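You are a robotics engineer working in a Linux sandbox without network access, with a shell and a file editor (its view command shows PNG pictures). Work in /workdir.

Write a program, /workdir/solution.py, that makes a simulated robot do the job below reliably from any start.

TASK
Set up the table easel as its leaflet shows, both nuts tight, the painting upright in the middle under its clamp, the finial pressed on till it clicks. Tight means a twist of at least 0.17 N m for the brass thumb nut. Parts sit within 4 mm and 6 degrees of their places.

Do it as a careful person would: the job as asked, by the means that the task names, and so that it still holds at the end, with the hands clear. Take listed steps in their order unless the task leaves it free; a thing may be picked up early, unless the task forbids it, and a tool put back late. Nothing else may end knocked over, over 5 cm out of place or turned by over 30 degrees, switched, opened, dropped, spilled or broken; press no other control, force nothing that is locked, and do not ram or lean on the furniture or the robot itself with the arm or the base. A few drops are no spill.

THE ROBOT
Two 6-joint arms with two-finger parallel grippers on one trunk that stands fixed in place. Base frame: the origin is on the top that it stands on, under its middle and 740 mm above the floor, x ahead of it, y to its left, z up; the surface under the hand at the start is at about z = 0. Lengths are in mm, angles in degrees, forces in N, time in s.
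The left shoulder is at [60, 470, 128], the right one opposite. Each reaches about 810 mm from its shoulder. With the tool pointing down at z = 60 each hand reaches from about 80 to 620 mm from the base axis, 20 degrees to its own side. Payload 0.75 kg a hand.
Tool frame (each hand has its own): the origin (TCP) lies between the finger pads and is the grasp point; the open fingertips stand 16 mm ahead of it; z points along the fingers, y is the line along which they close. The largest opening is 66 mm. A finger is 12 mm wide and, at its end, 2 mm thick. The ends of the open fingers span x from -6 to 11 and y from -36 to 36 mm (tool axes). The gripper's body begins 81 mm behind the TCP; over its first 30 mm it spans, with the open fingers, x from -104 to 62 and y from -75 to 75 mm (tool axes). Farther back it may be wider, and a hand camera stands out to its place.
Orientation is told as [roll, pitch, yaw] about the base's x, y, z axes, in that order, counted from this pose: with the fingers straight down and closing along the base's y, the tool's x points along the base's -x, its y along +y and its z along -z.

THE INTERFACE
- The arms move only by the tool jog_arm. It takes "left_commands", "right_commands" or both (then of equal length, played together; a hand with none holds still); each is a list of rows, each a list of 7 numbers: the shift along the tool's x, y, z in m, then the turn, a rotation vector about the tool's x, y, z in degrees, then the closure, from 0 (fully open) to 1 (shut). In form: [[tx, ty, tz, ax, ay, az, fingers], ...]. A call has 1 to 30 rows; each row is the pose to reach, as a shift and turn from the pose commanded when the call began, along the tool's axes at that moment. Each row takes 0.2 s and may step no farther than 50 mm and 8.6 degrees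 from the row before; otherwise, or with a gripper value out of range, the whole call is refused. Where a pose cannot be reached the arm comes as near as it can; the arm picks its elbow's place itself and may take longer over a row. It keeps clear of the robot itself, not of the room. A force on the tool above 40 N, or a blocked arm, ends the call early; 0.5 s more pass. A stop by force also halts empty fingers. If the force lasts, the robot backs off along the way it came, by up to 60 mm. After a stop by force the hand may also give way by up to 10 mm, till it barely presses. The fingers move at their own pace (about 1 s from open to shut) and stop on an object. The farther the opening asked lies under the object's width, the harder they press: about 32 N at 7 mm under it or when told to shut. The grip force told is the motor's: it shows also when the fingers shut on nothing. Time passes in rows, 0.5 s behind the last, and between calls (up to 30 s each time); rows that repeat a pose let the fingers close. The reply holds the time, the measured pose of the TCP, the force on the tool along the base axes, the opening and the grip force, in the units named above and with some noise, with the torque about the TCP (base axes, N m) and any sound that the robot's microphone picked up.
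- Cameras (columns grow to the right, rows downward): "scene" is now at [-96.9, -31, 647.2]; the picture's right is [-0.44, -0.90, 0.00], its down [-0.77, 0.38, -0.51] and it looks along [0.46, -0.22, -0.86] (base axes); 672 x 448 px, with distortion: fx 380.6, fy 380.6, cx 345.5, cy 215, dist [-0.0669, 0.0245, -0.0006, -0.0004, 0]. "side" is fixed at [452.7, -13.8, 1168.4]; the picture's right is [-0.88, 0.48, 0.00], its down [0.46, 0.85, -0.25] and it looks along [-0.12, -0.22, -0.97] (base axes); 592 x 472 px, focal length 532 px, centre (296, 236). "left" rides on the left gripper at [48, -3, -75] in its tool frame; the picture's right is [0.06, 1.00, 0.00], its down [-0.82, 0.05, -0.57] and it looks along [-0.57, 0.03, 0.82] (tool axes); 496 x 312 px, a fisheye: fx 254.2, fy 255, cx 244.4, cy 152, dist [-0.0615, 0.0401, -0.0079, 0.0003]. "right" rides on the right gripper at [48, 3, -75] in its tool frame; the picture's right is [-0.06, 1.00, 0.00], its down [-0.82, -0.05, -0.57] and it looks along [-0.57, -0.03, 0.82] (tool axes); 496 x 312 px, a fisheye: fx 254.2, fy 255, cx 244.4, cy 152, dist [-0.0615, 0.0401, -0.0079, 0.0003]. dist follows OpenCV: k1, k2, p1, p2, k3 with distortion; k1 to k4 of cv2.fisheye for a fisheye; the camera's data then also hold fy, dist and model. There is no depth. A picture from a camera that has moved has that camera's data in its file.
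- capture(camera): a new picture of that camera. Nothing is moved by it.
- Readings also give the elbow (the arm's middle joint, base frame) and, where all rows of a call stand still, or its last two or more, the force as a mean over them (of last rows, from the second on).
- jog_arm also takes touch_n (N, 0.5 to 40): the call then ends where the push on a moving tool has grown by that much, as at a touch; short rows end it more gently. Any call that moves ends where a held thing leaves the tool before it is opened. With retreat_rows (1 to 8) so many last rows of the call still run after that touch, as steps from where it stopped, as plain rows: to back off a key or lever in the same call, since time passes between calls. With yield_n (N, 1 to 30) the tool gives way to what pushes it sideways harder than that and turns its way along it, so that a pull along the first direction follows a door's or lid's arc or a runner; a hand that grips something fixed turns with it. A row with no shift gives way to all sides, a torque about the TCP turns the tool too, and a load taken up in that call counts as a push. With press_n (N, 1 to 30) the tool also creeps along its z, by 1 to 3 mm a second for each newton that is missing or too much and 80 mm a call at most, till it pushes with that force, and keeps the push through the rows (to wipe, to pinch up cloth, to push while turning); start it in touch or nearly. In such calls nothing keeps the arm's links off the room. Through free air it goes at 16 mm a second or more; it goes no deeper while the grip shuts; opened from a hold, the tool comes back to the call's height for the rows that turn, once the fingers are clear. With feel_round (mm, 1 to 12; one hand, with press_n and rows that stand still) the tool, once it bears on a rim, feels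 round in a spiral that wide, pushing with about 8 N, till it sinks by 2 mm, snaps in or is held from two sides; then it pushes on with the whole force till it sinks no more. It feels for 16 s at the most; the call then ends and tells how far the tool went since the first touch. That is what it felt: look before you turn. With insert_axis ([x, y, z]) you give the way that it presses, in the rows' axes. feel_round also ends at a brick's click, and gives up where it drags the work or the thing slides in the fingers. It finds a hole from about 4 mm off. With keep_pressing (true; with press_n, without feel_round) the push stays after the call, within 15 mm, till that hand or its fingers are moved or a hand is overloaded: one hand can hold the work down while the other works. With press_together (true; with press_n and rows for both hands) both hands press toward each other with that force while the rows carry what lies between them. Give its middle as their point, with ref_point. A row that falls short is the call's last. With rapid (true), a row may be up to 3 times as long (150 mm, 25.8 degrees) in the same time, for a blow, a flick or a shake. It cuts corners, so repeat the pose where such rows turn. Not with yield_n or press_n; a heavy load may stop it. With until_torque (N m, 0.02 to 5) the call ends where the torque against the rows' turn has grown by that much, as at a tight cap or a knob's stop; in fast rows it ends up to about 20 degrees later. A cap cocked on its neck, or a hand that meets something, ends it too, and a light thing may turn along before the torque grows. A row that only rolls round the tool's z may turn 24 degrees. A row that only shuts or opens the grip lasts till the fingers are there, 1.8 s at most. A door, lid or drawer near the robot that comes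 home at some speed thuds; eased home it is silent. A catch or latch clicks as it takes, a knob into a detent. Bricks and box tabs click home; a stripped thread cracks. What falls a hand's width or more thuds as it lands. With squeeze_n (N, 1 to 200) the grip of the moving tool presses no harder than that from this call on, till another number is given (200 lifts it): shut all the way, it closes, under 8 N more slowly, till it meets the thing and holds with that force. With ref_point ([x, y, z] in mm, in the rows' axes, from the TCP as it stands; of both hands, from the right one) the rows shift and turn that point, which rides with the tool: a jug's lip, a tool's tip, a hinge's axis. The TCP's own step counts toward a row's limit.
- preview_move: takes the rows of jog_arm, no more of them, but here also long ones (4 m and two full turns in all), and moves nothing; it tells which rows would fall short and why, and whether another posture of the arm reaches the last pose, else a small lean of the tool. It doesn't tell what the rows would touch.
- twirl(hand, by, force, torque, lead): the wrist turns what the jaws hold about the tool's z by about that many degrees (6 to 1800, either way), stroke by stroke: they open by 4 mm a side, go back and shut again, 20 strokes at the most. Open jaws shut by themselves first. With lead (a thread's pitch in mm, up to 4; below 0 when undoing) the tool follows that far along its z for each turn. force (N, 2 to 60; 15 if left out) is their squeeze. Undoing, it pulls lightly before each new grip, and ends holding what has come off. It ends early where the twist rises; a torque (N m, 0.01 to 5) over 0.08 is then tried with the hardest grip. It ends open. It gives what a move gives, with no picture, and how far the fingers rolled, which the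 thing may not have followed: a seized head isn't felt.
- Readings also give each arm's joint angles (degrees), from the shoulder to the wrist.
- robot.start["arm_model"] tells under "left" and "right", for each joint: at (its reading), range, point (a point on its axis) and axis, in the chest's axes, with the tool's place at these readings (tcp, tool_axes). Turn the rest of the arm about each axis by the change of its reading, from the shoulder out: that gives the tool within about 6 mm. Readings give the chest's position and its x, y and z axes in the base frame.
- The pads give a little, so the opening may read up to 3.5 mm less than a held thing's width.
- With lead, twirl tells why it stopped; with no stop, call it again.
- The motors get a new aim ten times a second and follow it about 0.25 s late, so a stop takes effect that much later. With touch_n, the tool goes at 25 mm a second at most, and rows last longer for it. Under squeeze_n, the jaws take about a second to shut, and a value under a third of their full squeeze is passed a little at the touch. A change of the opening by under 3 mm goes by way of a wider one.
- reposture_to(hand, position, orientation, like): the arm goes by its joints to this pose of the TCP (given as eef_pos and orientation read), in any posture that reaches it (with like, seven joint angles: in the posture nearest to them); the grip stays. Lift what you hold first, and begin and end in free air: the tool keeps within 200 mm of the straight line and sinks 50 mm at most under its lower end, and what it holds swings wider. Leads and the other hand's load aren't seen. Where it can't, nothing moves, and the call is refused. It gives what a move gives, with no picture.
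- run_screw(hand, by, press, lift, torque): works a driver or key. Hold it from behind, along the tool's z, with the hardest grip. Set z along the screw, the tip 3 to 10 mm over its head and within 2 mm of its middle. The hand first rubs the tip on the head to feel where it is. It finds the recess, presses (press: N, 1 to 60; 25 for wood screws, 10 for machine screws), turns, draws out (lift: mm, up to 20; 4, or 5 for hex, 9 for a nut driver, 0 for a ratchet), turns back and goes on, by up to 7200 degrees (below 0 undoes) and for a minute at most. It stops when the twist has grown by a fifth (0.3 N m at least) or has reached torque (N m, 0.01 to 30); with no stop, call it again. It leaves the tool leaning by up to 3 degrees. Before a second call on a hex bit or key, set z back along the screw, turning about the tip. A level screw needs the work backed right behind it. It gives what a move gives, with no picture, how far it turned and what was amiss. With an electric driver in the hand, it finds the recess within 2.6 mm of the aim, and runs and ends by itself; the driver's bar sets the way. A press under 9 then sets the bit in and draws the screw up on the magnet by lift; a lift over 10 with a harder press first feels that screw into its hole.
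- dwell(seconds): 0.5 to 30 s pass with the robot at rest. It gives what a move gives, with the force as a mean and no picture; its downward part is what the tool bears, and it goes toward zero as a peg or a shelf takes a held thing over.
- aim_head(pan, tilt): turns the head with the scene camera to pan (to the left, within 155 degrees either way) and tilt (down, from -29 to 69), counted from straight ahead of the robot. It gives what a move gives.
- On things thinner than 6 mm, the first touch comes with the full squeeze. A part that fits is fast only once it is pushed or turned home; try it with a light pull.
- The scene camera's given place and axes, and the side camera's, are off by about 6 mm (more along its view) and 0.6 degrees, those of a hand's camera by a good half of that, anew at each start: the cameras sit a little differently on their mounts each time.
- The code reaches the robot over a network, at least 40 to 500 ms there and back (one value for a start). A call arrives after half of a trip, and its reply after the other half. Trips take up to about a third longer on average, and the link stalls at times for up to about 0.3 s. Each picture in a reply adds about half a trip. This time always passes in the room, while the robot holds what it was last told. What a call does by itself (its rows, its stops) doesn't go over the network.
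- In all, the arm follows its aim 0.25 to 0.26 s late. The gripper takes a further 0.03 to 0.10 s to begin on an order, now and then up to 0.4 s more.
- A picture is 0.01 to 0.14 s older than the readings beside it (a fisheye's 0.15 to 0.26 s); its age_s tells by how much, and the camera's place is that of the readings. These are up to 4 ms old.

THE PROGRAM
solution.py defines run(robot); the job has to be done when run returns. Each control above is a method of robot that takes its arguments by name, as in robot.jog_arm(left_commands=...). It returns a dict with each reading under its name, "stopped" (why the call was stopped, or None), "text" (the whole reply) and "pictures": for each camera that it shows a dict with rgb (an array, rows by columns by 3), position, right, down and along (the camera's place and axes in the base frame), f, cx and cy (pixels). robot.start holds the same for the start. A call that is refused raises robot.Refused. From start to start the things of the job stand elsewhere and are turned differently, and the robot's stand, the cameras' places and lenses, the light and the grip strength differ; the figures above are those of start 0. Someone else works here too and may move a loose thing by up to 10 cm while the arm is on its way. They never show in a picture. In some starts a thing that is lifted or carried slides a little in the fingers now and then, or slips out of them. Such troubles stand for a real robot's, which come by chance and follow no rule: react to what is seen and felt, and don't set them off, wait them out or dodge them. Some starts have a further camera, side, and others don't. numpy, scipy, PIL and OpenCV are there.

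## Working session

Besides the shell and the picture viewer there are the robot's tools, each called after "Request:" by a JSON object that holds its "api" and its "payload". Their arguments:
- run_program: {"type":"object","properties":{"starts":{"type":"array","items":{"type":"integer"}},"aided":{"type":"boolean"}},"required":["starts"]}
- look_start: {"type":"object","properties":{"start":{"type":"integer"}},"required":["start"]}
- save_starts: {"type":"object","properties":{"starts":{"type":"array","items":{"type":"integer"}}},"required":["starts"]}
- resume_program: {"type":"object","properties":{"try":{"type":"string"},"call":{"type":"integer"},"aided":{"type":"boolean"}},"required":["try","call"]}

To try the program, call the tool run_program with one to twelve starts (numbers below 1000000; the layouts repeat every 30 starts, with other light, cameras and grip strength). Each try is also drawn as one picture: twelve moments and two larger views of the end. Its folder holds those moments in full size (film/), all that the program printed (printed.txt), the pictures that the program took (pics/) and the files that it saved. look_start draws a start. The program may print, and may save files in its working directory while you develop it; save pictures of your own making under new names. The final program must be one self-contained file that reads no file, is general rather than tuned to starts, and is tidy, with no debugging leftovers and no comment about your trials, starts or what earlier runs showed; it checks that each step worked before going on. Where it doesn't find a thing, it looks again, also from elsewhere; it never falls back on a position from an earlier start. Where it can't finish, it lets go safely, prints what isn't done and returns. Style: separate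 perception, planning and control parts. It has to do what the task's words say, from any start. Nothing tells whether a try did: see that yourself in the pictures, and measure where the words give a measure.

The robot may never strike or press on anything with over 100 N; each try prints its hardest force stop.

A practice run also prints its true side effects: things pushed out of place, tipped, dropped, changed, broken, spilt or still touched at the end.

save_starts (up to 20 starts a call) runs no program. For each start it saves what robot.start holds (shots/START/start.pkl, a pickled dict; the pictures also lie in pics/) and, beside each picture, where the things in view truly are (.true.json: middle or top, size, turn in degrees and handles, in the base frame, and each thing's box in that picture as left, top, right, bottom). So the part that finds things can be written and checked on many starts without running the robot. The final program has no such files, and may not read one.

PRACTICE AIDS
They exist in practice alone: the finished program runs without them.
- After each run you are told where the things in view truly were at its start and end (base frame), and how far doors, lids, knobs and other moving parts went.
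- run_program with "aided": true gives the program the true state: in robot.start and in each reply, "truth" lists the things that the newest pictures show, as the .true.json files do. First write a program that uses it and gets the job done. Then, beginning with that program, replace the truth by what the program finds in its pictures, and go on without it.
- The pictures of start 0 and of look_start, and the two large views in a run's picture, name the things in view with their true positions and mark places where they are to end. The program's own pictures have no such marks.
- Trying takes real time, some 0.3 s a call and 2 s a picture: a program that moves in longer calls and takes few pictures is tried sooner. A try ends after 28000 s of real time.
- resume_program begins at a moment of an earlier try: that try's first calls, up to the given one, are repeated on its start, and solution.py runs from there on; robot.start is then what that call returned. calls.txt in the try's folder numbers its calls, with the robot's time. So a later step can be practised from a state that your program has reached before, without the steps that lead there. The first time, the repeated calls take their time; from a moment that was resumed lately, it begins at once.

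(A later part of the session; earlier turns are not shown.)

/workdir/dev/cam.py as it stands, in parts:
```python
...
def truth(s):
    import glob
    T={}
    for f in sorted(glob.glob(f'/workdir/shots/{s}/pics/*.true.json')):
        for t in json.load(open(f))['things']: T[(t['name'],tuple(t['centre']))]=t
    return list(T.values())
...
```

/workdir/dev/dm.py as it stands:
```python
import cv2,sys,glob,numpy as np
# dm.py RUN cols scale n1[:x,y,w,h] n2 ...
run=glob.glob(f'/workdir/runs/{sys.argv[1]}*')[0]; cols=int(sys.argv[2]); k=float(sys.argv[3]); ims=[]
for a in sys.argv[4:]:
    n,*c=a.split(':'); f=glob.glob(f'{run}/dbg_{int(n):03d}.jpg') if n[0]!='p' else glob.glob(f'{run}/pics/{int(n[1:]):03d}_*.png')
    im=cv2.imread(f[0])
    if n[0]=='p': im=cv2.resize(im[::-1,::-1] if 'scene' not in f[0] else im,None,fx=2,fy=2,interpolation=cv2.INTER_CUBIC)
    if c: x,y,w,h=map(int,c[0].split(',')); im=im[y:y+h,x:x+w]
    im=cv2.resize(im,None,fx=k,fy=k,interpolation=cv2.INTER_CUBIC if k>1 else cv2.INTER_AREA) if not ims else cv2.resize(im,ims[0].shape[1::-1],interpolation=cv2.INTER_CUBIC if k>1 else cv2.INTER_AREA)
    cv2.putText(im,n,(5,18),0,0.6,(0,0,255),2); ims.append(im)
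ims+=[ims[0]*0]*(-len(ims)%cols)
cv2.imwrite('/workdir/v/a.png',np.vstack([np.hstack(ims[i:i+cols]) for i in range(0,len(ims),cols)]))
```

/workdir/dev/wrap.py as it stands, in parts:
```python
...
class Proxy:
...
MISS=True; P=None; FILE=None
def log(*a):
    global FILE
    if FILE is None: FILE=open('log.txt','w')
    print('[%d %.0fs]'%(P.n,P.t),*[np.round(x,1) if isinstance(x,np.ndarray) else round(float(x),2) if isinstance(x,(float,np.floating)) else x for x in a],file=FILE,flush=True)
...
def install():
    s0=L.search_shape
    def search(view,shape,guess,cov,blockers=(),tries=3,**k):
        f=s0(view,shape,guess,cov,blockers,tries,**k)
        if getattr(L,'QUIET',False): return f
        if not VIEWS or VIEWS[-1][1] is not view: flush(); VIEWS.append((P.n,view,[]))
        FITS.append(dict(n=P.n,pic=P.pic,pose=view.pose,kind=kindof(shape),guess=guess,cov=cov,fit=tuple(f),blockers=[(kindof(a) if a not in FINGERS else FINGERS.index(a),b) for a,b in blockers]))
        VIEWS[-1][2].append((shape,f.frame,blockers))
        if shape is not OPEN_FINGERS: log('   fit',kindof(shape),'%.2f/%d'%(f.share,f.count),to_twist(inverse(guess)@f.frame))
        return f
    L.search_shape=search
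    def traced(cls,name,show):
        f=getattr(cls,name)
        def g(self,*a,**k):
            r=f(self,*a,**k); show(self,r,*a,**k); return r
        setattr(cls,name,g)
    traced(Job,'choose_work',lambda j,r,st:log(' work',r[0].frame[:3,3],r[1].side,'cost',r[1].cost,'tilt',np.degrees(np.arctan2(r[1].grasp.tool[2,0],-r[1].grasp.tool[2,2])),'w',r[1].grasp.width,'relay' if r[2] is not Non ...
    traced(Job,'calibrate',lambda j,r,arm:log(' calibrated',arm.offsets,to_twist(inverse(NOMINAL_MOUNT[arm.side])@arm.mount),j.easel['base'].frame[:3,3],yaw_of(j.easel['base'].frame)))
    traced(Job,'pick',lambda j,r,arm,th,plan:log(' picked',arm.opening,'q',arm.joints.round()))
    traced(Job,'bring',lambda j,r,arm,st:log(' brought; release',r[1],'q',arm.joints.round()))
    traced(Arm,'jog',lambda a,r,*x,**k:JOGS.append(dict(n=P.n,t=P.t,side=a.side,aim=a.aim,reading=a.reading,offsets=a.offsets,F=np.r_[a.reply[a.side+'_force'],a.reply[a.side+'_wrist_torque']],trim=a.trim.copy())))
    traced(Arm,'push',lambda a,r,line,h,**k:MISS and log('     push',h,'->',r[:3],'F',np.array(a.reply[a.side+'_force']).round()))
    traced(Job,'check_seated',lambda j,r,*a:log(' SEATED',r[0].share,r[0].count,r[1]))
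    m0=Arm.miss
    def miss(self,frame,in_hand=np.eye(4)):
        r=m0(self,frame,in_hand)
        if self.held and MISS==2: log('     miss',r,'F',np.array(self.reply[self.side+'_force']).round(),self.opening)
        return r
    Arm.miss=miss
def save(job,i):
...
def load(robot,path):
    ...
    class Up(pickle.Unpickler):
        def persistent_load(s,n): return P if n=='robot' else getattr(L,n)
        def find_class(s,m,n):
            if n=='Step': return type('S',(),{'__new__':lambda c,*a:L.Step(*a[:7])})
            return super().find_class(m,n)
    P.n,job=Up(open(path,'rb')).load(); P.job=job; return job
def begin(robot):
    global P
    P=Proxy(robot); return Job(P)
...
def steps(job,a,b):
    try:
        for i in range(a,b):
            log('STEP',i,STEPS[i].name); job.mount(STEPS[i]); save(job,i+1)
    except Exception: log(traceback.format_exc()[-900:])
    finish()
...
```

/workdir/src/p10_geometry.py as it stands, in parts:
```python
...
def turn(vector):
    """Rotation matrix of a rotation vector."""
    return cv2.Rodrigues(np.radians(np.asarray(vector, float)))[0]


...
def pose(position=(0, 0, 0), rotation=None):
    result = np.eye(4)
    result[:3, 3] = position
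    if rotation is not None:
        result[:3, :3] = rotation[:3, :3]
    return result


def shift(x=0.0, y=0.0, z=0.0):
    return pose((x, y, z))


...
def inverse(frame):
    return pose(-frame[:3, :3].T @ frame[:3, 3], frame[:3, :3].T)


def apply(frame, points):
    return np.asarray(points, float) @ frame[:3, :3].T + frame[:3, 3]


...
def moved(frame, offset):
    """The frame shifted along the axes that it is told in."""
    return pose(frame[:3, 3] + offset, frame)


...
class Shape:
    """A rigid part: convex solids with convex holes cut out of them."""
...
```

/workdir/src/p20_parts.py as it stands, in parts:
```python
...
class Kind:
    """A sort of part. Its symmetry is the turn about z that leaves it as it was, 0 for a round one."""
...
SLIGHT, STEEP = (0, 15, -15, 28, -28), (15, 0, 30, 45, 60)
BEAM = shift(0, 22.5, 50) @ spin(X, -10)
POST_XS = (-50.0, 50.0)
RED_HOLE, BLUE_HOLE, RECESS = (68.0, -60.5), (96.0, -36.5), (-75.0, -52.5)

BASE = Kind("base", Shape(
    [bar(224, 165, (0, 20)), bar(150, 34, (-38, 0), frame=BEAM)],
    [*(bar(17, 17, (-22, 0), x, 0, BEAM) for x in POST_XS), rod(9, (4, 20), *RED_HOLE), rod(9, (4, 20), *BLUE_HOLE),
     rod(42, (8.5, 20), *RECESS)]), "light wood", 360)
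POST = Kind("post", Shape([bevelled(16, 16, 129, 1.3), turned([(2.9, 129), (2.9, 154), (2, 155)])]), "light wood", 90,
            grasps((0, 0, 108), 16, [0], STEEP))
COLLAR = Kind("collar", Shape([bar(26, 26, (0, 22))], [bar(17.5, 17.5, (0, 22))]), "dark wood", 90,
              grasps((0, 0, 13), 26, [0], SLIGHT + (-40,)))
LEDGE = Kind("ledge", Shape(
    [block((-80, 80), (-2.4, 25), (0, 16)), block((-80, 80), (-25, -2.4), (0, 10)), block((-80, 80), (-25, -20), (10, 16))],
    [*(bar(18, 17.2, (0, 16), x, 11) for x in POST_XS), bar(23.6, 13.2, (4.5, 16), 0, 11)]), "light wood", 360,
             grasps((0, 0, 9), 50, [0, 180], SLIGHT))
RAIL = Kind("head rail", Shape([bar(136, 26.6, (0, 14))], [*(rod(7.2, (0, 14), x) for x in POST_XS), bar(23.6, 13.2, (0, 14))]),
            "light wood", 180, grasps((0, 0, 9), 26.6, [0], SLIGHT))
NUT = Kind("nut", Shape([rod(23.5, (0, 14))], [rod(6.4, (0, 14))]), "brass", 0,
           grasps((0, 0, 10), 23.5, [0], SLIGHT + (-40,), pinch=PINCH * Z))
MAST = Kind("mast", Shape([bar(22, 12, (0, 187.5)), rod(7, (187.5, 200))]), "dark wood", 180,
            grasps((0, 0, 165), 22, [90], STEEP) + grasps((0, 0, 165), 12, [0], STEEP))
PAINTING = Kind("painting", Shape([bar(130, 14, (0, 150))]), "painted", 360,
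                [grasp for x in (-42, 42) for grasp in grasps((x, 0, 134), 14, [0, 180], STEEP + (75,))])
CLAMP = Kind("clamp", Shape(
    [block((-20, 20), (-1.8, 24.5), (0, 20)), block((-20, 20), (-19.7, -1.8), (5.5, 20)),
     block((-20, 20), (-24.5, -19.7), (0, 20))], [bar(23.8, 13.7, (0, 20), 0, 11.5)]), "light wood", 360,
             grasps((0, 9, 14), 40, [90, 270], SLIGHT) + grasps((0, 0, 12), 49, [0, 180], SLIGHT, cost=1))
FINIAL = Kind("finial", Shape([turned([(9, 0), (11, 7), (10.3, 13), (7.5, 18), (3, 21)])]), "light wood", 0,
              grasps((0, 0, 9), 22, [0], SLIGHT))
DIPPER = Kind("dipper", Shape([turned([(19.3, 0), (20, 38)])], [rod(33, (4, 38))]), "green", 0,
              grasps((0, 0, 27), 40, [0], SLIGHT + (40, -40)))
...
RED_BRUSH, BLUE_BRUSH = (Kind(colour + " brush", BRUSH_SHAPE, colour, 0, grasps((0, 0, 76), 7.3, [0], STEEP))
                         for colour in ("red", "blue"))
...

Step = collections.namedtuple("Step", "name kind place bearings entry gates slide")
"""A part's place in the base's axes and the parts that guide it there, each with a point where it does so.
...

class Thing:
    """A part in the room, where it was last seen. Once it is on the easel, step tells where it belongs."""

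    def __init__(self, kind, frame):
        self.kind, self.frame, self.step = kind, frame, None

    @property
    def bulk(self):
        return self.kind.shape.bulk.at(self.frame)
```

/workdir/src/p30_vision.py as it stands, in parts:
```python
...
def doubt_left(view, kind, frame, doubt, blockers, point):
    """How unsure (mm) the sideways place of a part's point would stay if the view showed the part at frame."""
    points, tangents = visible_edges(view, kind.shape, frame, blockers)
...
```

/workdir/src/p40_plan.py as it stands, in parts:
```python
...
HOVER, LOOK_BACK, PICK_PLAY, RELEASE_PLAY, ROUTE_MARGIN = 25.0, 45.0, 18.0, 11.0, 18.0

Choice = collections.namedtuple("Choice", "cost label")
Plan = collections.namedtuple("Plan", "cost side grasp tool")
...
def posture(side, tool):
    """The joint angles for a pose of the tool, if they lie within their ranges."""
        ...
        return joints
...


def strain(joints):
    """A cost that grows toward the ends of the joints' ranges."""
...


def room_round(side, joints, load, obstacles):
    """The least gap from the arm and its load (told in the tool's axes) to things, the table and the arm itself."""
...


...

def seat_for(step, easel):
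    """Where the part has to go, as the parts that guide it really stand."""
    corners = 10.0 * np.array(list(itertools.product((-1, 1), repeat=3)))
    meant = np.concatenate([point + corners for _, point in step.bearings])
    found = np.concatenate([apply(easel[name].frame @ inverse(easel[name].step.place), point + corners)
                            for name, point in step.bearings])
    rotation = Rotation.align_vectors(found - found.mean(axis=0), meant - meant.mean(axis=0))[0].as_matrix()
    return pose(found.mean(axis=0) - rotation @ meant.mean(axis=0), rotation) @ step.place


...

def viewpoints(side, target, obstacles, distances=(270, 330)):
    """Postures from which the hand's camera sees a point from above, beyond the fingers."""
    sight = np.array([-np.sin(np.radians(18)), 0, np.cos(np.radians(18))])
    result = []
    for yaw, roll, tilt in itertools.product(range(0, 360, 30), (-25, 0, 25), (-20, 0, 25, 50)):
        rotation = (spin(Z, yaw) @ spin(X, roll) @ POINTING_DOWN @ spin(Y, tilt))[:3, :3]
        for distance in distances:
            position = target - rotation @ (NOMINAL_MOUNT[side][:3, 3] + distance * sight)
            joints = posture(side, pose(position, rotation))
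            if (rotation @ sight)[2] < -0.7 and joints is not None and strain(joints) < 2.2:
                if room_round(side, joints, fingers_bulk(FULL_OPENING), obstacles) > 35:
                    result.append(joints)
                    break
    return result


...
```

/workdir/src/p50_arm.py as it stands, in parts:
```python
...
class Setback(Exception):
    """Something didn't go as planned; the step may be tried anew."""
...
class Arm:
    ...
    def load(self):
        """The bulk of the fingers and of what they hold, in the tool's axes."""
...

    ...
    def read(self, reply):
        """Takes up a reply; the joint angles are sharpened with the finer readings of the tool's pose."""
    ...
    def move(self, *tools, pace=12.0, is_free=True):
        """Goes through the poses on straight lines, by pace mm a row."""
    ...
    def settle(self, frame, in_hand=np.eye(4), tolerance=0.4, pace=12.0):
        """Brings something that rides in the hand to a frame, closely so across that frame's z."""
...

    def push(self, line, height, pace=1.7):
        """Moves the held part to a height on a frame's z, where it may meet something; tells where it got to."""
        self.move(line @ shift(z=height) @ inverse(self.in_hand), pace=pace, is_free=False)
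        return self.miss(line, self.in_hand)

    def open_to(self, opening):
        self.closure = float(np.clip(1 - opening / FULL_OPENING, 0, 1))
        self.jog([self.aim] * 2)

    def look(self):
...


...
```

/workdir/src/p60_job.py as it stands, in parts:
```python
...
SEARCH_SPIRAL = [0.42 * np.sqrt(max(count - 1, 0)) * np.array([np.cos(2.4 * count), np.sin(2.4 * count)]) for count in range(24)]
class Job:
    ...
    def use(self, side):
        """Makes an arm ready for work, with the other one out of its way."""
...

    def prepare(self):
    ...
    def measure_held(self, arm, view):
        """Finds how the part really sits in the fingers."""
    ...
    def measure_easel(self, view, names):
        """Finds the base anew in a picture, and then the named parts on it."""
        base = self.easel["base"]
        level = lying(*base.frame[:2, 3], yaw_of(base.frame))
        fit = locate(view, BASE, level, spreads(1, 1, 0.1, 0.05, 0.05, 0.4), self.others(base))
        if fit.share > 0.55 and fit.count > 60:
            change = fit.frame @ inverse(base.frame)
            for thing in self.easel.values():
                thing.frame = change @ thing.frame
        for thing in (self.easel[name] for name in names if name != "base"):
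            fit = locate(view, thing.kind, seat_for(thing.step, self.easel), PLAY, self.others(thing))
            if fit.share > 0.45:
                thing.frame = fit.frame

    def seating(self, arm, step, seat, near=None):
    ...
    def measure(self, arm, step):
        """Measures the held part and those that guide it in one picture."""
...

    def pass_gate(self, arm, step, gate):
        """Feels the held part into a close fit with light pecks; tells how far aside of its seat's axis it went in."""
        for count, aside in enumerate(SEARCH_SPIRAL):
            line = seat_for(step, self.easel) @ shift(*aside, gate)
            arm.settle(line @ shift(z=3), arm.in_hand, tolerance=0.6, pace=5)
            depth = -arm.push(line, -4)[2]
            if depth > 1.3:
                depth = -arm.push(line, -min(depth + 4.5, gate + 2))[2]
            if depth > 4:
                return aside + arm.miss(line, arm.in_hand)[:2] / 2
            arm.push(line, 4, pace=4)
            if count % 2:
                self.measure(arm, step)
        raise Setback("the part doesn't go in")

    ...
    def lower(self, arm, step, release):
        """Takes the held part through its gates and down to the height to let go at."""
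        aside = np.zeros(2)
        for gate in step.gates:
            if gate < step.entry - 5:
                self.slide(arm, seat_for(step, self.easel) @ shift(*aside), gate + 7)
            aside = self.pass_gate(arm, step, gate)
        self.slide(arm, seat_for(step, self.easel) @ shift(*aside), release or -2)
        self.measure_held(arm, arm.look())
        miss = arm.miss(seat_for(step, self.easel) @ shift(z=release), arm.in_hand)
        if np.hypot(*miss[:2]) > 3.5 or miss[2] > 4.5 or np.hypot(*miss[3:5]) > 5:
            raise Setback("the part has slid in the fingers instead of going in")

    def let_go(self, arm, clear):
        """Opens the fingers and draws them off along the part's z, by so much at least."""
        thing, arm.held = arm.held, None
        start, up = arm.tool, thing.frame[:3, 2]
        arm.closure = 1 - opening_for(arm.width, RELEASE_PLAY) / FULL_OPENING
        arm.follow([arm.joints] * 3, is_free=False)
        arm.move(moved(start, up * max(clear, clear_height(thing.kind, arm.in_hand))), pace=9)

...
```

View /workdir/v/a.png

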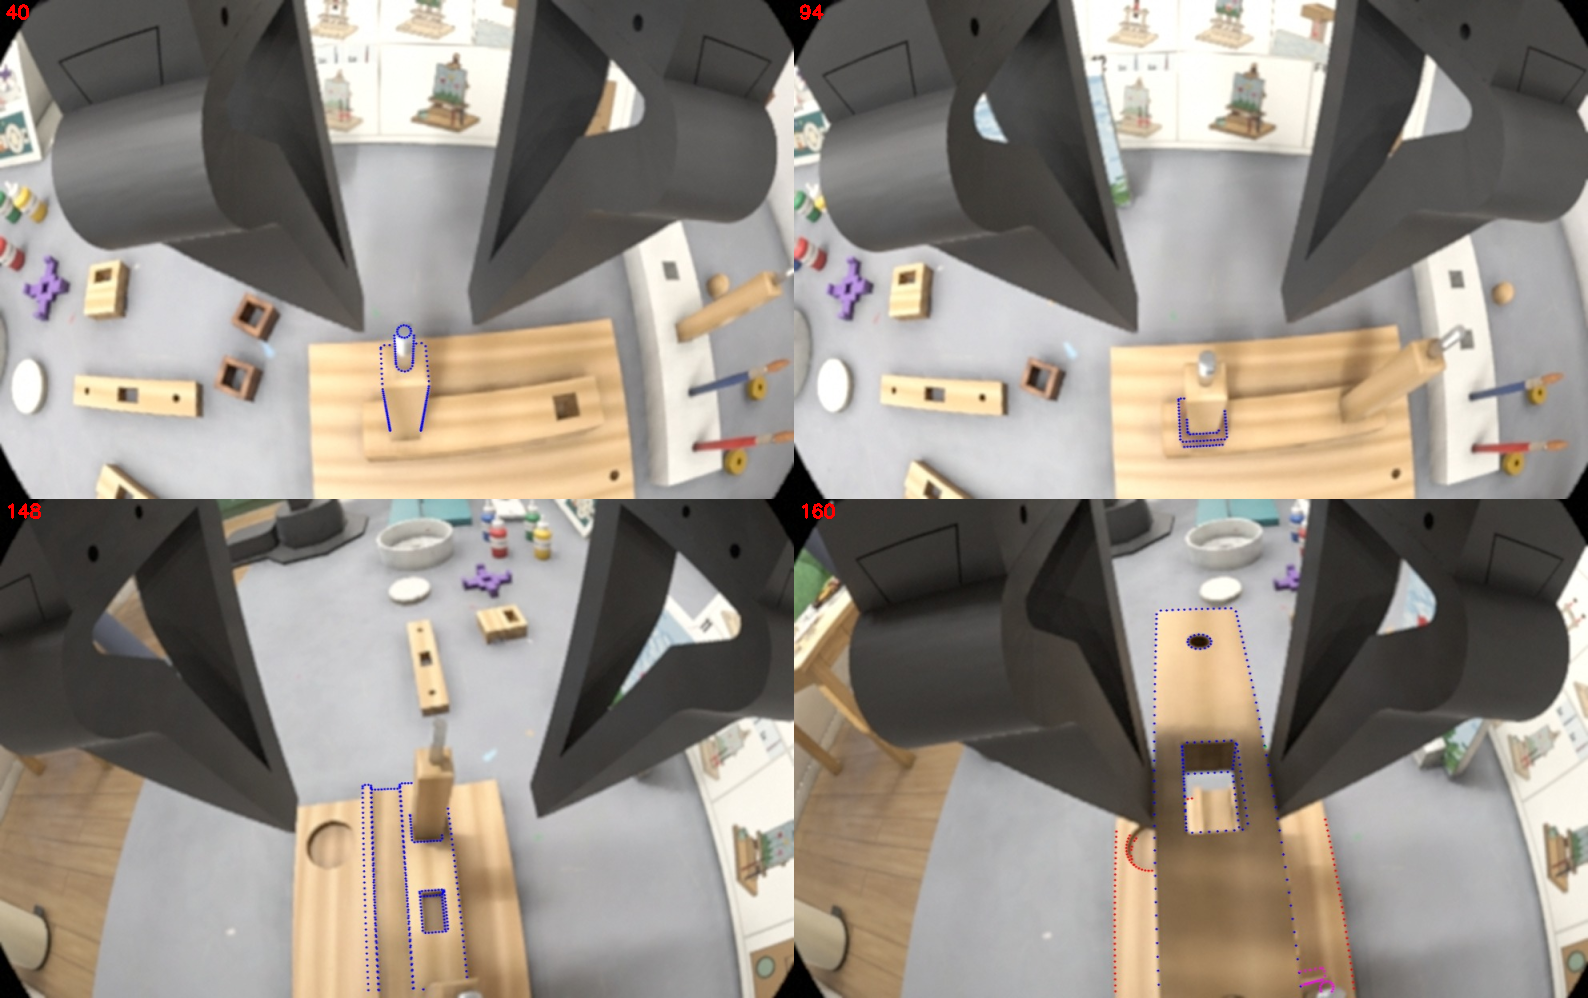

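```bash
cd /workdir && ls runs/017_start2/pics | head -4; python3 - <<'EOF'
p='dev/dm.py'; s=open(p).read()
s=s.replace("""f=glob.glob(f'{run}/dbg_{int(n):03d}.jpg') if n[0]!='p' else glob.glob(f'{run}/pics/{int(n[1:]):03d}_*.png')
    im=cv2.imread(f[0])
    if n[0]=='p': im=cv2.resize(im[::-1,::-1] if 'scene' not in f[0] else im,None,fx=2,fy=2,interpolation=cv2.INTER_CUBIC)""","""im=cv2.imread(f'{run}/dbg_{int(n):03d}.jpg') if n[0]!='p' else None
    if n[0]=='p':
        pic=next(f['pic'] for f in pickle.load(open(run+'/fits.pkl','rb')) if f['n']==int(n[1:])); im=np.asarray(pic['rgb'])[:,:,::-1]
        im=cv2.resize(im[::-1,::-1] if pic.get('model')=='fisheye' else im,None,fx=2,fy=2,interpolation=cv2.INTER_CUBIC)""").replace('import cv2,','import pickle,cv2,')
open(p,'w').write(s)
EOF
python3 dev/dm.py 017 3 1.3 p75:330,280,330,330 p91:330,280,330,330 p94:330,280,330,330 p105:330,280,330,330 p118:330,280,330,330 p121:330,280,330,330
```

```text
025_right.json
025_right.png
028_right.json
028_right.png
```

View /workdir/v/a.png

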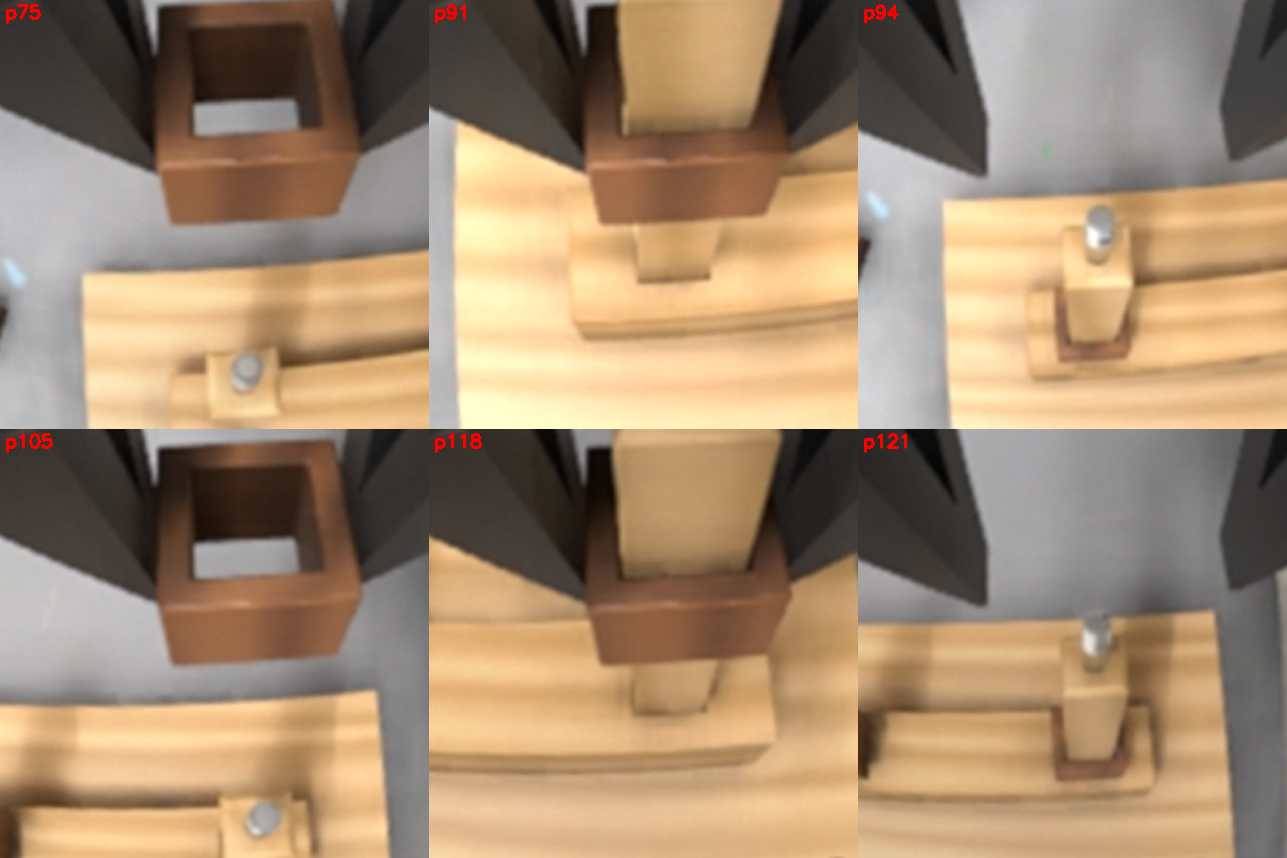

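```bash
cd /workdir && python3 - <<'EOF'
import sys; sys.path.insert(0,'dev')
import cam as C
seen=set()
for t in C.truth(2):
    if t['name'] not in seen: seen.add(t['name']); print({k:v for k,v in t.items() if k not in('box','centre','yaw')})
EOF
cat dev/fit_b.py | head -30; ls runs/017_start2/pics | tail -3
```

```text
{'name': 'easel base', 'size': [224.0, 165.0, 55.0], 'tilt': 0, 'foot_top_z': [0.0, 55.0]}
{'name': 'easel post', 'size': [16.0, 16.0, 155.0], 'tilt': 0, 'foot_top_z': [6.0, 161.0]}
{'name': 'square collar', 'size': [26.0, 26.0, 22.0], 'tilt': 0, 'foot_top_z': [0.0, 22.0]}
{'name': 'canvas ledge', 'size': [160.0, 50.0, 16.0], 'tilt': 0, 'foot_top_z': [0.0, 16.0]}
{'name': 'head rail', 'size': [136.0, 27.0, 14.0], 'tilt': 0, 'foot_top_z': [0.0, 14.0]}
{'name': 'easel mast', 'size': [22.0, 12.0, 200.0], 'tilt': 0, 'foot_top_z': [6.0, 206.0]}
{'name': 'tulip painting', 'size': [130.0, 14.0, 150.0], 'tilt': 0, 'foot_top_z': [8.0, 158.0]}
{'name': 'canvas clamp', 'size': [40.0, 49.0, 20.0], 'tilt': 0, 'foot_top_z': [0.0, 20.0]}
{'name': 'water dipper', 'size': [40.0, 40.0, 38.0], 'tilt': 0, 'foot_top_z': [0.0, 39.0]}
{'name': 'short round brush', 'size': [8.0, 8.0, 128.0], 'tilt': 0, 'foot_top_z': [6.0, 134.0]}
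{'name': 'brass thumb nut', 'size': [24.0, 24.0, 14.0], 'tilt': 0, 'foot_top_z': [0.0, 14.0]}
{'name': 'wooden finial', 'size': [22.0, 22.0, 21.0], 'tilt': 0, 'foot_top_z': [0.0, 21.0]}
import sys; sys.path.insert(0,'dev')
from lib import *
import time
def base(D=164.6,h=19.8,sx=50,sy=22.2,sz=50.1,tilt=10,bw=148,bf=16.6,bb=16.6,s=17.5,sd=26,h1x=67.7,h1y=-60.4,h2x=95.8,h2y=-36.3,hd=9.5,dx=-74.6,dy=-51.9,dd=43,dz=8.5):
    F=shift(0,sy,sz)@spin(X,-tilt)
    return Shape([bar(224,D,(0,h)),block((-bw/2,bw/2),(-bf,bb),(-38,0),F)],[bar(s,s,(-sd,0),x,0,F) for x in(-sx,sx)]+[rod(hd,(4,h),h1x,h1y),rod(hd,(4,h),h2x,h2y),rod(dd,(h-dz,h),dx,dy)])
import inspect
par={k:v.default for k,v in inspect.signature(base).parameters.items()}
View.GAMMA=float(sys.argv[1]); sh=base(); obs=[]
W=lying(261,-224,-84)
for n in (5,13,15,18,20,23,25,27,30,32,34,37):
    v=V('005',n); c=v.pose.copy(); c[:3,:3]=turn([-1.2,-.2,2])@c[:3,:3]; c[:3,3]+=[-1,2,-1]
    g=inverse(c)@W; cov=carried(spreads(4,4,4,2,2,2),g); bl=finger_blockers(NOMINAL_MOUNT['right'],66)
    t=time.time(); f=fit_shape(v,sh,g,cov,bl,reaches=(9,7,5,4,3,2,1.5)); obs.append(dict(view=v,frame=f.frame,guess=g,cov=cov,blockers=bl,n=n))
print(time.time()-t)
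par=refine(base,par,obs,iters=6,reach=2.5)
sh=base(**par)
print(np.mean([o['fit'].share for o in obs]))
for o in obs[:0]:
    c=W@inverse(o['frame']); v=o['view']
    print(o['n'],round(o['fit'].share,2),(c[:3,3]-v.pose[:3,3]).round(1),turn_vector(c[:3,:3]@v.pose[:3,:3].T).round(2),np.sqrt(np.diag(o['fit'].covariance)).round(2))
grid([overlay(o['view'],[(sh,o['frame'])],blockers=o['blockers']) for o in obs[4:10] if o['n'] in (20,25,30,32)],2)
185_right.png
194_right.json
194_right.png
```

```bash
cd /workdir && python3 - <<'EOF'
p='src/p20_parts.py'; s=open(p).read()
s=s.replace('BEAM = shift(0, 22.5, 50)','BEAM = shift(0, 22.5, 52)')
a=s.index('BASE = Kind'); b=s.index('POST = Kind')
s=s[:a]+'''BASE = Kind("base", Shape(
    [bar(224, 165, (2, 22)), bar(150, 34, (-38, 0), frame=BEAM)],
    [*(bar(17, 17, (-24, 0), x, 0, BEAM) for x in POST_XS), rod(9, (6, 22), *RED_HOLE), rod(9, (6, 22), *BLUE_HOLE),
     rod(42, (10.5, 22), *RECESS)]), "light wood", 360)
'''+s[b:]
a=s.index('Step = collections'); b=s.index('class Thing')
s=s[:a]+'''Step = collections.namedtuple("Step", "name kind place gates entry slide")
"""A part's place in the base's axes, and its gates: the parts that guide it there, each with the point where its
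close fit begins. Then two heights over that place: where it first comes level with the easel, and from where it may
be left to slide down by itself."""


def on_beam(name, kind, place, gates, entry, slide=0.0):
    return Step(name, kind, BEAM @ shift(*place), [(guide, apply(BEAM, point)) for guide, point in gates], entry, slide)


def on_base(name, kind, spot, floor):
    return Step(name, kind, shift(*spot, floor), [("base", np.array([*spot, 22.0]))], 22 - floor, 0.0)


def on_table(kind):
    return Step(kind.name, kind, None, [], 0.0, 0.0)


BASE_STEP = on_table(BASE)._replace(place=np.eye(4))
HANDS = list(zip(("left", "right"), POST_XS))
SHOULDERS, STUDS = ([(hand + " post", (x, 0, height)) for hand, x in HANDS] for height in (104, 130.5))
STEPS = [
    *(on_beam(hand + " post", POST, (x, 0, -24), [("base", (x, 0, 0))], 24) for hand, x in HANDS),
    *(on_beam(hand + " collar", COLLAR, (x, 0, 0), [gate], 131, 55) for (hand, x), gate in zip(HANDS, SHOULDERS)),
    on_beam("ledge", LEDGE, (0, -11, 22), SHOULDERS, 109, 45),
    on_beam("head rail", RAIL, (0, 0, 105), STUDS, 26),
    *(on_beam(hand + " nut", NUT, (x, 0, 119), [gate], 12) for (hand, x), gate in zip(HANDS, STUDS)),
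    on_beam("mast", MAST, (0, 0, 26.5), [("head rail", (0, 0, 119)), ("ledge", (0, 0, 38))], 106.5),
    on_beam("painting", PAINTING, (0, -21.5, 32), [("ledge", (0, -21.5, 38))], 6),
    on_beam("clamp", CLAMP, (0, -11.5, 176.5), [("mast", (0, 0, 214))], 50),
    on_beam("finial", FINIAL, (0, 0, 214), [("mast", (0, 0, 226))], 12.5),
    on_base("dipper", DIPPER, RECESS, 10.5),
    on_base("red brush", RED_BRUSH, RED_HOLE, 6),
    on_base("blue brush", BLUE_BRUSH, BLUE_HOLE, 6)]


'''+s[b:]
open(p,'w').write(s)

p='src/p40_plan.py'; s=open(p).read()
a=s.index('def seat_for'); b=s.index('def viewpoints')
s=s[:a]+'''def as_built(thing):
    """Takes points from where they are meant to be, in the base's axes, to where this part on the easel has them."""
    return thing.frame @ inverse(thing.step.place)


def seat_for(step, easel):
    """Where the part has to go, as the parts that guide it really stand."""
    corners = 10.0 * np.array(list(itertools.product((-1, 1), repeat=3)))
    meant = np.concatenate([point + corners for _, point in step.gates])
    found = np.concatenate([apply(as_built(easel[guide]), point + corners) for guide, point in step.gates])
    rotation = Rotation.align_vectors(found - found.mean(axis=0), meant - meant.mean(axis=0))[0].as_matrix()
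    return pose(found.mean(axis=0) - rotation @ meant.mean(axis=0), rotation) @ step.place


def gate_frames(step, index, easel):
    """A gate's frame in the room, and the frame on the part that is to pass along its z.

    A part with two gates side by side is leant, so that it takes them one by one.
    """
    mouths = [apply(inverse(step.place), point) * (1, 1, 0) for _, point in step.gates]
    across = np.cross(Z, mouths[-1] - mouths[0])
    guide, point = step.gates[index]
    return pose(apply(as_built(easel[guide]), point), seat_for(step, easel)), pose(mouths[index], turn(across * SEESAW))


def choose_lookout(side, step, seat, in_hand, load, easel, lens, obstacles):
    """A pose near the one above the seat from which the guiding parts show best past the held one."""
    above = seat @ shift(z=step.entry + HOVER) @ inverse(in_hand)
    axes = (easel["base"].frame @ step.place)[:3, :3]
    best = Choice(np.inf, above)
    for offset in sorted(itertools.product((-70, -35, 0, 35, 70), (-70, -35, 0, 35), (0, 40)), key=np.linalg.norm):
        tool = moved(above, axes @ offset)
        joints, cost = posture(side, tool), np.linalg.norm(offset) / 500
        if cost + 0.1 > best.cost or joints is None or room_round(side, joints, load, obstacles) < 9:
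            continue
        to_camera = inverse(tool @ NOMINAL_MOUNT[side])
        cost += strain(joints) / 30
        for guide, point in ((easel[name], point) for name, point in step.gates):
            blockers = [(thing.kind.shape, to_camera @ thing.frame) for thing in easel.values() if thing is not guide]
            blockers += [(step.kind.shape, inverse(NOMINAL_MOUNT[side]) @ in_hand), *lens.blockers]
            cost += doubt_left(lens, guide.kind, to_camera @ guide.frame, PLAY, blockers, apply(inverse(guide.step.place), point))
        if cost < best.cost:
            best = Choice(cost, tool)
    return best.label


'''+s[b:]
s=s.replace('''Choice = collections''','''SEESAW = 0.04
"""Degrees of lean for each mm between a part's two gates."""

Choice = collections''',1)
open(p,'w').write(s)

p='src/p60_job.py'; s=open(p).read()
s=s.replace('step.bearings','step.gates')
s=s.replace('''            if fit.share > 0.45:
                thing.frame = fit.frame
''','''            if fit.share > 0.5 and fit.count > 30:
                thing.frame = fit.frame
''')
a=s.index('    def pass_gate'); b=s.index('    def let_go')
s=s[:a]+'''    def pass_gate(self, arm, step, index):
        """Feels the held part into a close fit with light pecks; tells how far aside of the gate it went in."""
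        for aside in SEARCH_SPIRAL:
            gate, mouth = gate_frames(step, index, self.easel)
            line = gate @ shift(*aside)
            arm.settle(line @ shift(z=3), arm.in_hand @ mouth, tolerance=0.6, pace=5)
            if arm.push(line, -4, mouth)[2] < -1.3:
                arm.push(line, -6.5, mouth)
                self.measure_held(arm, arm.look())
                miss = arm.miss(line, arm.in_hand @ mouth)
                if miss[2] < -3.5:
                    return aside + miss[:2] / 2
            arm.push(line, 4, mouth, pace=4)
            self.measure(arm, step)
        raise Setback("the part doesn't go in")

    def slide(self, arm, line, bottom):
        """Slides the held part down a line's z to a height; where it binds, it is lifted and tried a little aside."""
        for aside in SEARCH_SPIRAL[1:9]:
            height = aim = arm.miss(line, arm.in_hand)[2]
            while height < aim + 3.5 and aim > bottom:
                aim = max(min(height, aim) - 9, bottom)
                height = arm.push(line @ shift(*aside), aim, pace=3)[2]
            if height < bottom + 4.5:
                return
            arm.push(line, height + 3)
            self.measure_held(arm, arm.look())
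        raise Setback("the part binds on its way down")

    def lower(self, arm, step, release):
        """Takes the held part through its gates and down to the height to let go at."""
        aside = np.zeros(2)
        for index, (_, point) in enumerate(step.gates):
            seat, height = seat_for(step, self.easel), apply(inverse(step.place), point)[2]
            if arm.miss(seat, arm.in_hand)[2] > height + 15:
                self.slide(arm, seat @ shift(*aside), height + 8)
            aside = self.pass_gate(arm, step, index) / len(step.gates)
        self.slide(arm, seat_for(step, self.easel) @ shift(*aside), release or -2.5)
        self.measure_held(arm, arm.look())
        miss = arm.miss(seat_for(step, self.easel) @ shift(z=release), arm.in_hand)
        if np.hypot(*miss[:2]) > 3.5 or miss[2] > 4.5 or np.hypot(*miss[3:5]) > 5:
            raise Setback("the part has slid in the fingers instead of going in")

'''+s[b:]
open(p,'w').write(s)
p='src/p50_arm.py'; s=open(p).read()
a=s.index('    def push'); b=s.index('    def open_to')
s=s[:a]+'''    def push(self, line, height, mouth=np.eye(4), pace=1.7):
        """Moves a frame on the held part to a height on a line's z, where it may meet something; tells where it got to."""
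        self.move(line @ shift(z=height) @ inverse(self.in_hand @ mouth), pace=pace, is_free=False)
        return self.miss(line, self.in_hand @ mouth)

'''+s[b:]
open(p,'w').write(s)
p='dev/wrap.py'; s=open(p).read()
s=s.replace("lambda a,r,line,h,**k:MISS and","lambda a,r,line,h,*x,**k:MISS and (h<5 or abs(r[2]-h)>2.5) and")
s=s.replace("""        def find_class(s,m,n):
            if n=='Step': return type('S',(),{'__new__':lambda c,*a:L.Step(*a[:7])})
            return super().find_class(m,n)
""","")
open(p,'w').write(s)
EOF
cat > dev/mk0.sh <<'EOF'
#!/bin/bash
cat > /workdir/solution.py <<E
import sys; sys.path.insert(0,'/workdir/dev')
import wrap as W
from lib import *
def run(robot):
    W.install(); Job.survey=W.aided_survey; job=W.begin(robot); job.prepare(); job.use('right'); W.save(job,0); W.steps(job,0,$1)
E
EOF
cat > dev/lg.sh <<'EOF'
#!/bin/bash
# lg.sh RUN [grep pattern]
cat /workdir/runs/$1*/log.txt | sed 's/  */ /g; s/\[ /[/g; s/ \]/]/g; s/-0\. /0 /g; s/\. / /g' | grep -E "${2:-.}" | cut -c1-${3:-150}
EOF
chmod +x dev/*.sh; dev/mk0.sh 6
```

```text
(no output)
```

Request:
{"api": "run_program", "payload": {"starts": [2,5], "aided": true}}

```text
start 2: the program ran to its end; ended at 333 s after 200 calls; force stops 0; side effects: none; picture: runs/018_start2/film.png
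truly, at the start (base frame, mm): easel base middle [261.0, -224.0, 28.0], turned -84.0 degrees; easel post middle [338.0, -398.0, 84.0], turned -89.0 degrees; square collar middle [351.0, -59.0, 11.0], turned -111.0 degrees; easel post middle [393.0, -397.0, 84.0], turned -89.0 degrees; square collar middle [303.0, -51.0, 11.0], turned -103.0 degrees; canvas ledge middle [162.0, 0.0, 8.0], turned -109.0 degrees; head rail middle [275.0, 50.0, 7.0], turned -83.0 degrees; easel mast middle [448.0, -395.0, 106.0], turned -89.0 degrees; tulip painting middle [453.0, -41.0, 83.0], turned -78.0 degrees; canvas clamp middle [363.0, 103.0, 10.0], turned -79.0 degrees; water dipper middle [496.0, -494.0, 19.0], turned -119.0 degrees; short round brush middle [243.0, -400.0, 70.0], turned -89.0 degrees; short round brush middle [288.0, -399.0, 70.0], turned -89.0 degrees; brass thumb nut middle [216.0, -469.0, 7.0], turned -22.0 degrees; brass thumb nut middle [279.0, -510.0, 7.0], turned 2.0 degrees; wooden finial middle [386.0, -476.0, 11.0], turned 21.0 degrees
truly, at the end (base frame, mm): easel base middle [261.0, -224.0, 28.0], turned -84.0 degrees; easel post middle [299.0, -271.0, 105.0], turned -84.0 degrees; square collar middle [281.0, -172.0, 63.0], turned 96.0 degrees; easel post middle [289.0, -171.0, 105.0], turned -84.0 degrees; square collar middle [291.0, -271.0, 63.0], turned -174.0 degrees; canvas ledge middle [279.0, -222.0, 83.0], turned -85.0 degrees; head rail middle [305.0, -220.0, 162.0], turned -85.0 degrees; easel mast middle [448.0, -395.0, 106.0], turned -89.0 degrees; tulip painting middle [453.0, -41.0, 83.0], turned -78.0 degrees; canvas clamp middle [363.0, 103.0, 10.0], turned -79.0 degrees; water dipper middle [496.0, -494.0, 19.0], turned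 -119.0 degrees; short round brush middle [243.0, -400.0, 70.0], turned -89.0 degrees; short round brush middle [288.0, -399.0, 70.0], turned -89.0 degrees; brass thumb nut middle [216.0, -469.0, 7.0], turned -22.0 degrees; brass thumb nut middle [279.0, -510.0, 7.0], turned 2.0 degrees; wooden finial middle [386.0, -476.0, 11.0], turned 21.0 degrees
cpu 47

start 5: the program ran to its end; ended at 361 s after 195 calls; force stops 0; side effects: none; picture: runs/018_start5/film.png
truly, at the start (base frame, mm): easel base middle [249.0, -228.0, 28.0], turned -84.0 degrees; easel post middle [321.0, -411.0, 84.0], turned -93.0 degrees; square collar middle [355.0, -51.0, 11.0], turned -87.0 degrees; easel post middle [376.0, -414.0, 84.0], turned -93.0 degrees; square collar middle [371.0, 11.0, 11.0], turned -80.0 degrees; canvas ledge middle [164.0, 32.0, 8.0], turned -100.0 degrees; head rail middle [277.0, 11.0, 7.0], turned -105.0 degrees; easel mast middle [431.0, -416.0, 106.0], turned -93.0 degrees; tulip painting middle [455.0, -15.0, 83.0], turned -102.0 degrees; canvas clamp middle [379.0, 107.0, 10.0], turned -99.0 degrees; water dipper middle [319.0, -545.0, 19.0], turned -116.0 degrees; short round brush middle [227.0, -407.0, 70.0], turned -93.0 degrees; short round brush middle [272.0, -409.0, 70.0], turned -93.0 degrees; brass thumb nut middle [181.0, -477.0, 7.0], turned 7.0 degrees; brass thumb nut middle [232.0, -492.0, 7.0], turned -14.0 degrees; wooden finial middle [275.0, -489.0, 11.0], turned -3.0 degrees
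truly, at the end (base frame, mm): easel base middle [249.0, -228.0, 28.0], turned -84.0 degrees; easel post middle [286.0, -274.0, 105.0], turned -84.0 degrees; square collar middle [269.0, -175.0, 63.0], turned 96.0 degrees; easel post middle [276.0, -174.0, 105.0], turned -84.0 degrees; square collar middle [279.0, -275.0, 63.0], turned 6.0 degrees; canvas ledge middle [266.0, -225.0, 83.0], turned -84.0 degrees; head rail middle [293.0, -223.0, 162.0], turned -84.0 degrees; easel mast middle [431.0, -416.0, 106.0], turned -93.0 degrees; tulip painting middle [455.0, -15.0, 83.0], turned -102.0 degrees; canvas clamp middle [379.0, 107.0, 10.0], turned -99.0 degrees; water dipper middle [319.0, -545.0, 19.0], turned -116.0 degrees; short round brush middle [227.0, -407.0, 70.0], turned -93.0 degrees; short round brush middle [272.0, -409.0, 70.0], turned -93.0 degrees; brass thumb nut middle [181.0, -477.0, 7.0], turned 7.0 degrees; brass thumb nut middle [232.0, -492.0, 7.0], turned -14.0 degrees; wooden finial middle [275.0, -489.0, 11.0], turned -3.0 degrees
cpu 47
```

```bash
cd /workdir; dev/lg.sh 018_start2 'STEP|push|SEATED|calib' | head -60; dev/lg.sh 018_start5 'STEP|SEATED|push -4 ' ; dev/lg.sh 018_start5 | sed -n '/STEP 5/,$p'
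```

```text
[18 38s] calibrated [0.2 0.3 -0.6 -1.1 0.9 -0.4] [3.4 -1.9 -0.3 0 0.1 -0.1] [261.3 -225.1 0.] -84.68
[18 38s] STEP 0 left post
[36 71s] push -4 -> [-0.1 0.3 -4.4] F [1 1 -1.]
[37 73s] push -6.5 -> [-0.2 0.5 -7.] F [0 -1 -0.]
[40 77s] push -0.8 -> [-0.3 0.9 0.6] F [-2 -3 5.]
[41 78s] push -2.5 -> [-1.4 1 0.5] F [3 1 13.]
[45 83s] SEATED 0.67 82 [-0.6 0.3 -2.5 -0.9 0.2 -0.5]
[45 83s] STEP 1 right post
[63 112s] push -4 -> [0.1 1.1 -1.4] F [-1 -2 8.]
[64 114s] push -6.5 -> [-0.1 2.2 -1.6] F [4 0 16.]
[66 116s] push 4 -> [-1.2 0.1 3.7] F [0 -1 -1.]
[69 119s] push -4 -> [-0.1 -1 -5.6] F [1 1 0.]
[70 120s] push -6.5 -> [0.2 -0.8 -7.7] F [-1 -1 -0.]
[72 123s] push 6.71 -> [0.3 -0.5 4.2] F [0 1 2.]
[73 124s] push -2.5 -> [0.1 -0.5 -0.1] F [0 2 4.]
[77 129s] SEATED 0.8 137 [-0.1 -0.2 2.5 0 0.5 -2.6]
[77 129s] STEP 2 left collar
[96 167s] push -4 -> [-0.8 0.8 -5.6] F [0 0 2.]
[97 168s] push -6.5 -> [-0.6 0 -7.3] F [-3 -3 -2.]
[101 174s] push 66.21 -> [-0.6 -0.2 62.1] F [0 0 -1.]
[102 176s] push 55 -> [-1 -0.7 52.3] F [1 1 -1.]
[106 181s] SEATED 0.69 48 [-0.2 0 3.3 0.5 0.3 -0.]
[106 181s] STEP 3 right collar
[124 214s] push -4 -> [0.6 0.7 -4.7] F [1 0 1.]
[125 216s] push -6.5 -> [0.3 0.3 -6.5] F [-2 -1 -1.]
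[135 229s] SEATED 0.67 40 [-0.6 0.4 0 -0.3 -0.3 0.1]
[135 229s] STEP 4 ledge
[152 262s] push -4 -> [0.9 -0.5 -3.7] F [2 2 0.]
[153 263s] push -6.5 -> [0.5 0.2 -8.4] F [-1 -1 -0.]
[157 268s] push -4 -> [-0.5 -0.7 -4.6] F [1 1 0.]
[158 270s] push -6.5 -> [0.3 -0.7 -7.6] F [1 2 0.]
[167 282s] SEATED 0.8 261 [-0.2 -0.7 0.8 -0.6 -0.6 -0.2]
[167 282s] STEP 5 head rail
[187 317s] push -4 -> [0.2 -0.8 -3.5] F [0 0 -2.]
[188 318s] push -6.5 -> [-0.1 0.1 -7.2] F [2 2 2.]
[192 323s] push -4 -> [0 -0.5 -4.6] F [2 1 1.]
[193 324s] push -6.5 -> [0 -0.4 -7.5] F [1 1 -0.]
[195 327s] push 5.58 -> [-0.2 0.2 8.4] F [2 2 0.]
[196 328s] push -2.5 -> [-0.9 1.3 0.2] F [3 2 14.]
[200 332s] SEATED 0.81 137 [0.3 0.5 0.3 -1.1 0 0.5]
[18 39s] STEP 0 left post
[32 71s] push -4 -> [0.5 0.6 -6.] F [0 0 -2.]
[41 83s] SEATED 0.78 101 [-0.4 0.8 -3.8 -0.9 0.1 -0.1]
[41 83s] STEP 1 right post
[56 111s] push -4 -> [-0.1 0.4 -3.1] F [0 0 0.]
[64 122s] SEATED 0.8 98 [-0.2 -0.3 0.6 -0.5 0 0.3]
[64 122s] STEP 2 left collar
[83 165s] push -4 -> [-0.7 0.2 -3.9] F [1 1 0.]
[94 181s] SEATED 0.75 49 [-0.2 0.3 4.8 0.9 -0.1 -0.1]
[94 181s] STEP 3 right collar
[112 219s] push -4 -> [0.1 0.2 -4.8] F [0 -1 0.]
[127 243s] SEATED 0.0 0 [0 0 0 0 0 -0.]
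[127 243s] STEP 4 ledge
[147 282s] push -4 -> [-0.3 0.2 -3.2] F [0 0 -1.]
[151 287s] push -4 -> [-0.6 0.4 -4.3] F [0 0 -1.]
[161 303s] SEATED 0.85 268 [0.3 -0.6 0.1 -1.1 -0.3 0.3]
[161 303s] STEP 5 head rail
[176 334s] push -4 -> [-0.1 -0.2 -4.3] F [2 2 1.]
[180 339s] push -4 -> [-0.4 0.6 -4.2] F [3 3 2.]
[195 360s] SEATED 0.79 134 [0.2 0.1 0.4 -1.1 -0.4 0.5]
[161 303s] STEP 5 head rail
[161 303s] work [280.6 8.3 0.] right cost 0.41 tilt -0.0 w 26.6 
[163 307s] fit head rail 0.92/175 [-4.8 -7.3 -0.5 0 -0.1 0.9]
[165 310s] fit head rail 0.86/160 [0 0.3 0.1 0 0 -0.]
[170 320s] picked 25.8 q [66 39 59 0 81 -9.]
[172 325s] fit head rail 0.82/151 [0.1 -0.1 0.6 -0.4 -0.3 0.]
[172 325s] fit base 0.97/57 [0.3 -0.6 0.1 0 0 0.1]
[172 325s] fit post 0.00/0 [0 0 0 0 0 0.]
[172 325s] fit post 0.82/89 [0.2 -0.2 -0.2 -0.5 -0.1 -0.1]
[173 329s] brought; release 0.0 q [43 4 91 7 94 -53.]
[176 334s] push -4 -> [-0.1 -0.2 -4.3] F [2 2 1.]
[177 335s] push -6.5 -> [0.2 -0.2 -8.4] F [0 -1 -1.]
[178 335s] fit head rail 0.84/155 [0 0 0 -0.1 0 0.]
[180 339s] push -4 -> [-0.4 0.6 -4.2] F [3 3 2.]
[181 341s] push -6.5 -> [-0.7 0.7 -6.7] F [3 2 6.]
[182 341s] fit head rail 0.84/156 [-0.2 0 0.1 -0.2 2 0.1]
[183 343s] push 6.57 -> [-0.1 0.2 14.4] F [2 2 11.]
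[185 345s] fit head rail 0.86/159 [0.2 0 0.2 -0.2 -1.2 -0.]
[186 348s] push 8.97 -> [0.1 -0.2 14.4] F [3 2 9.]
[188 349s] fit head rail 0.82/152 [0.1 0 0.1 -0.1 -0.7 -0.1]
[189 352s] push 8.8 -> [0.1 -0.8 12.1] F [2 3 2.]
[190 354s] push -0.2 -> [-1.2 -0.4 0.7] F [0 0 3.]
[191 356s] push -2.5 -> [-1 -0.1 0.6] F [0 0 10.]
[192 356s] fit head rail 0.79/136 [0.2 0 0.2 0 -0.9 -0.]
[195 360s] fit head rail 0.79/134 [0.2 0.1 0.4 -1.1 -0.4 0.5]
[195 360s] SEATED 0.79 134 [0.2 0.1 0.4 -1.1 -0.4 0.5]
[195 360s] == checkpoint 6
```

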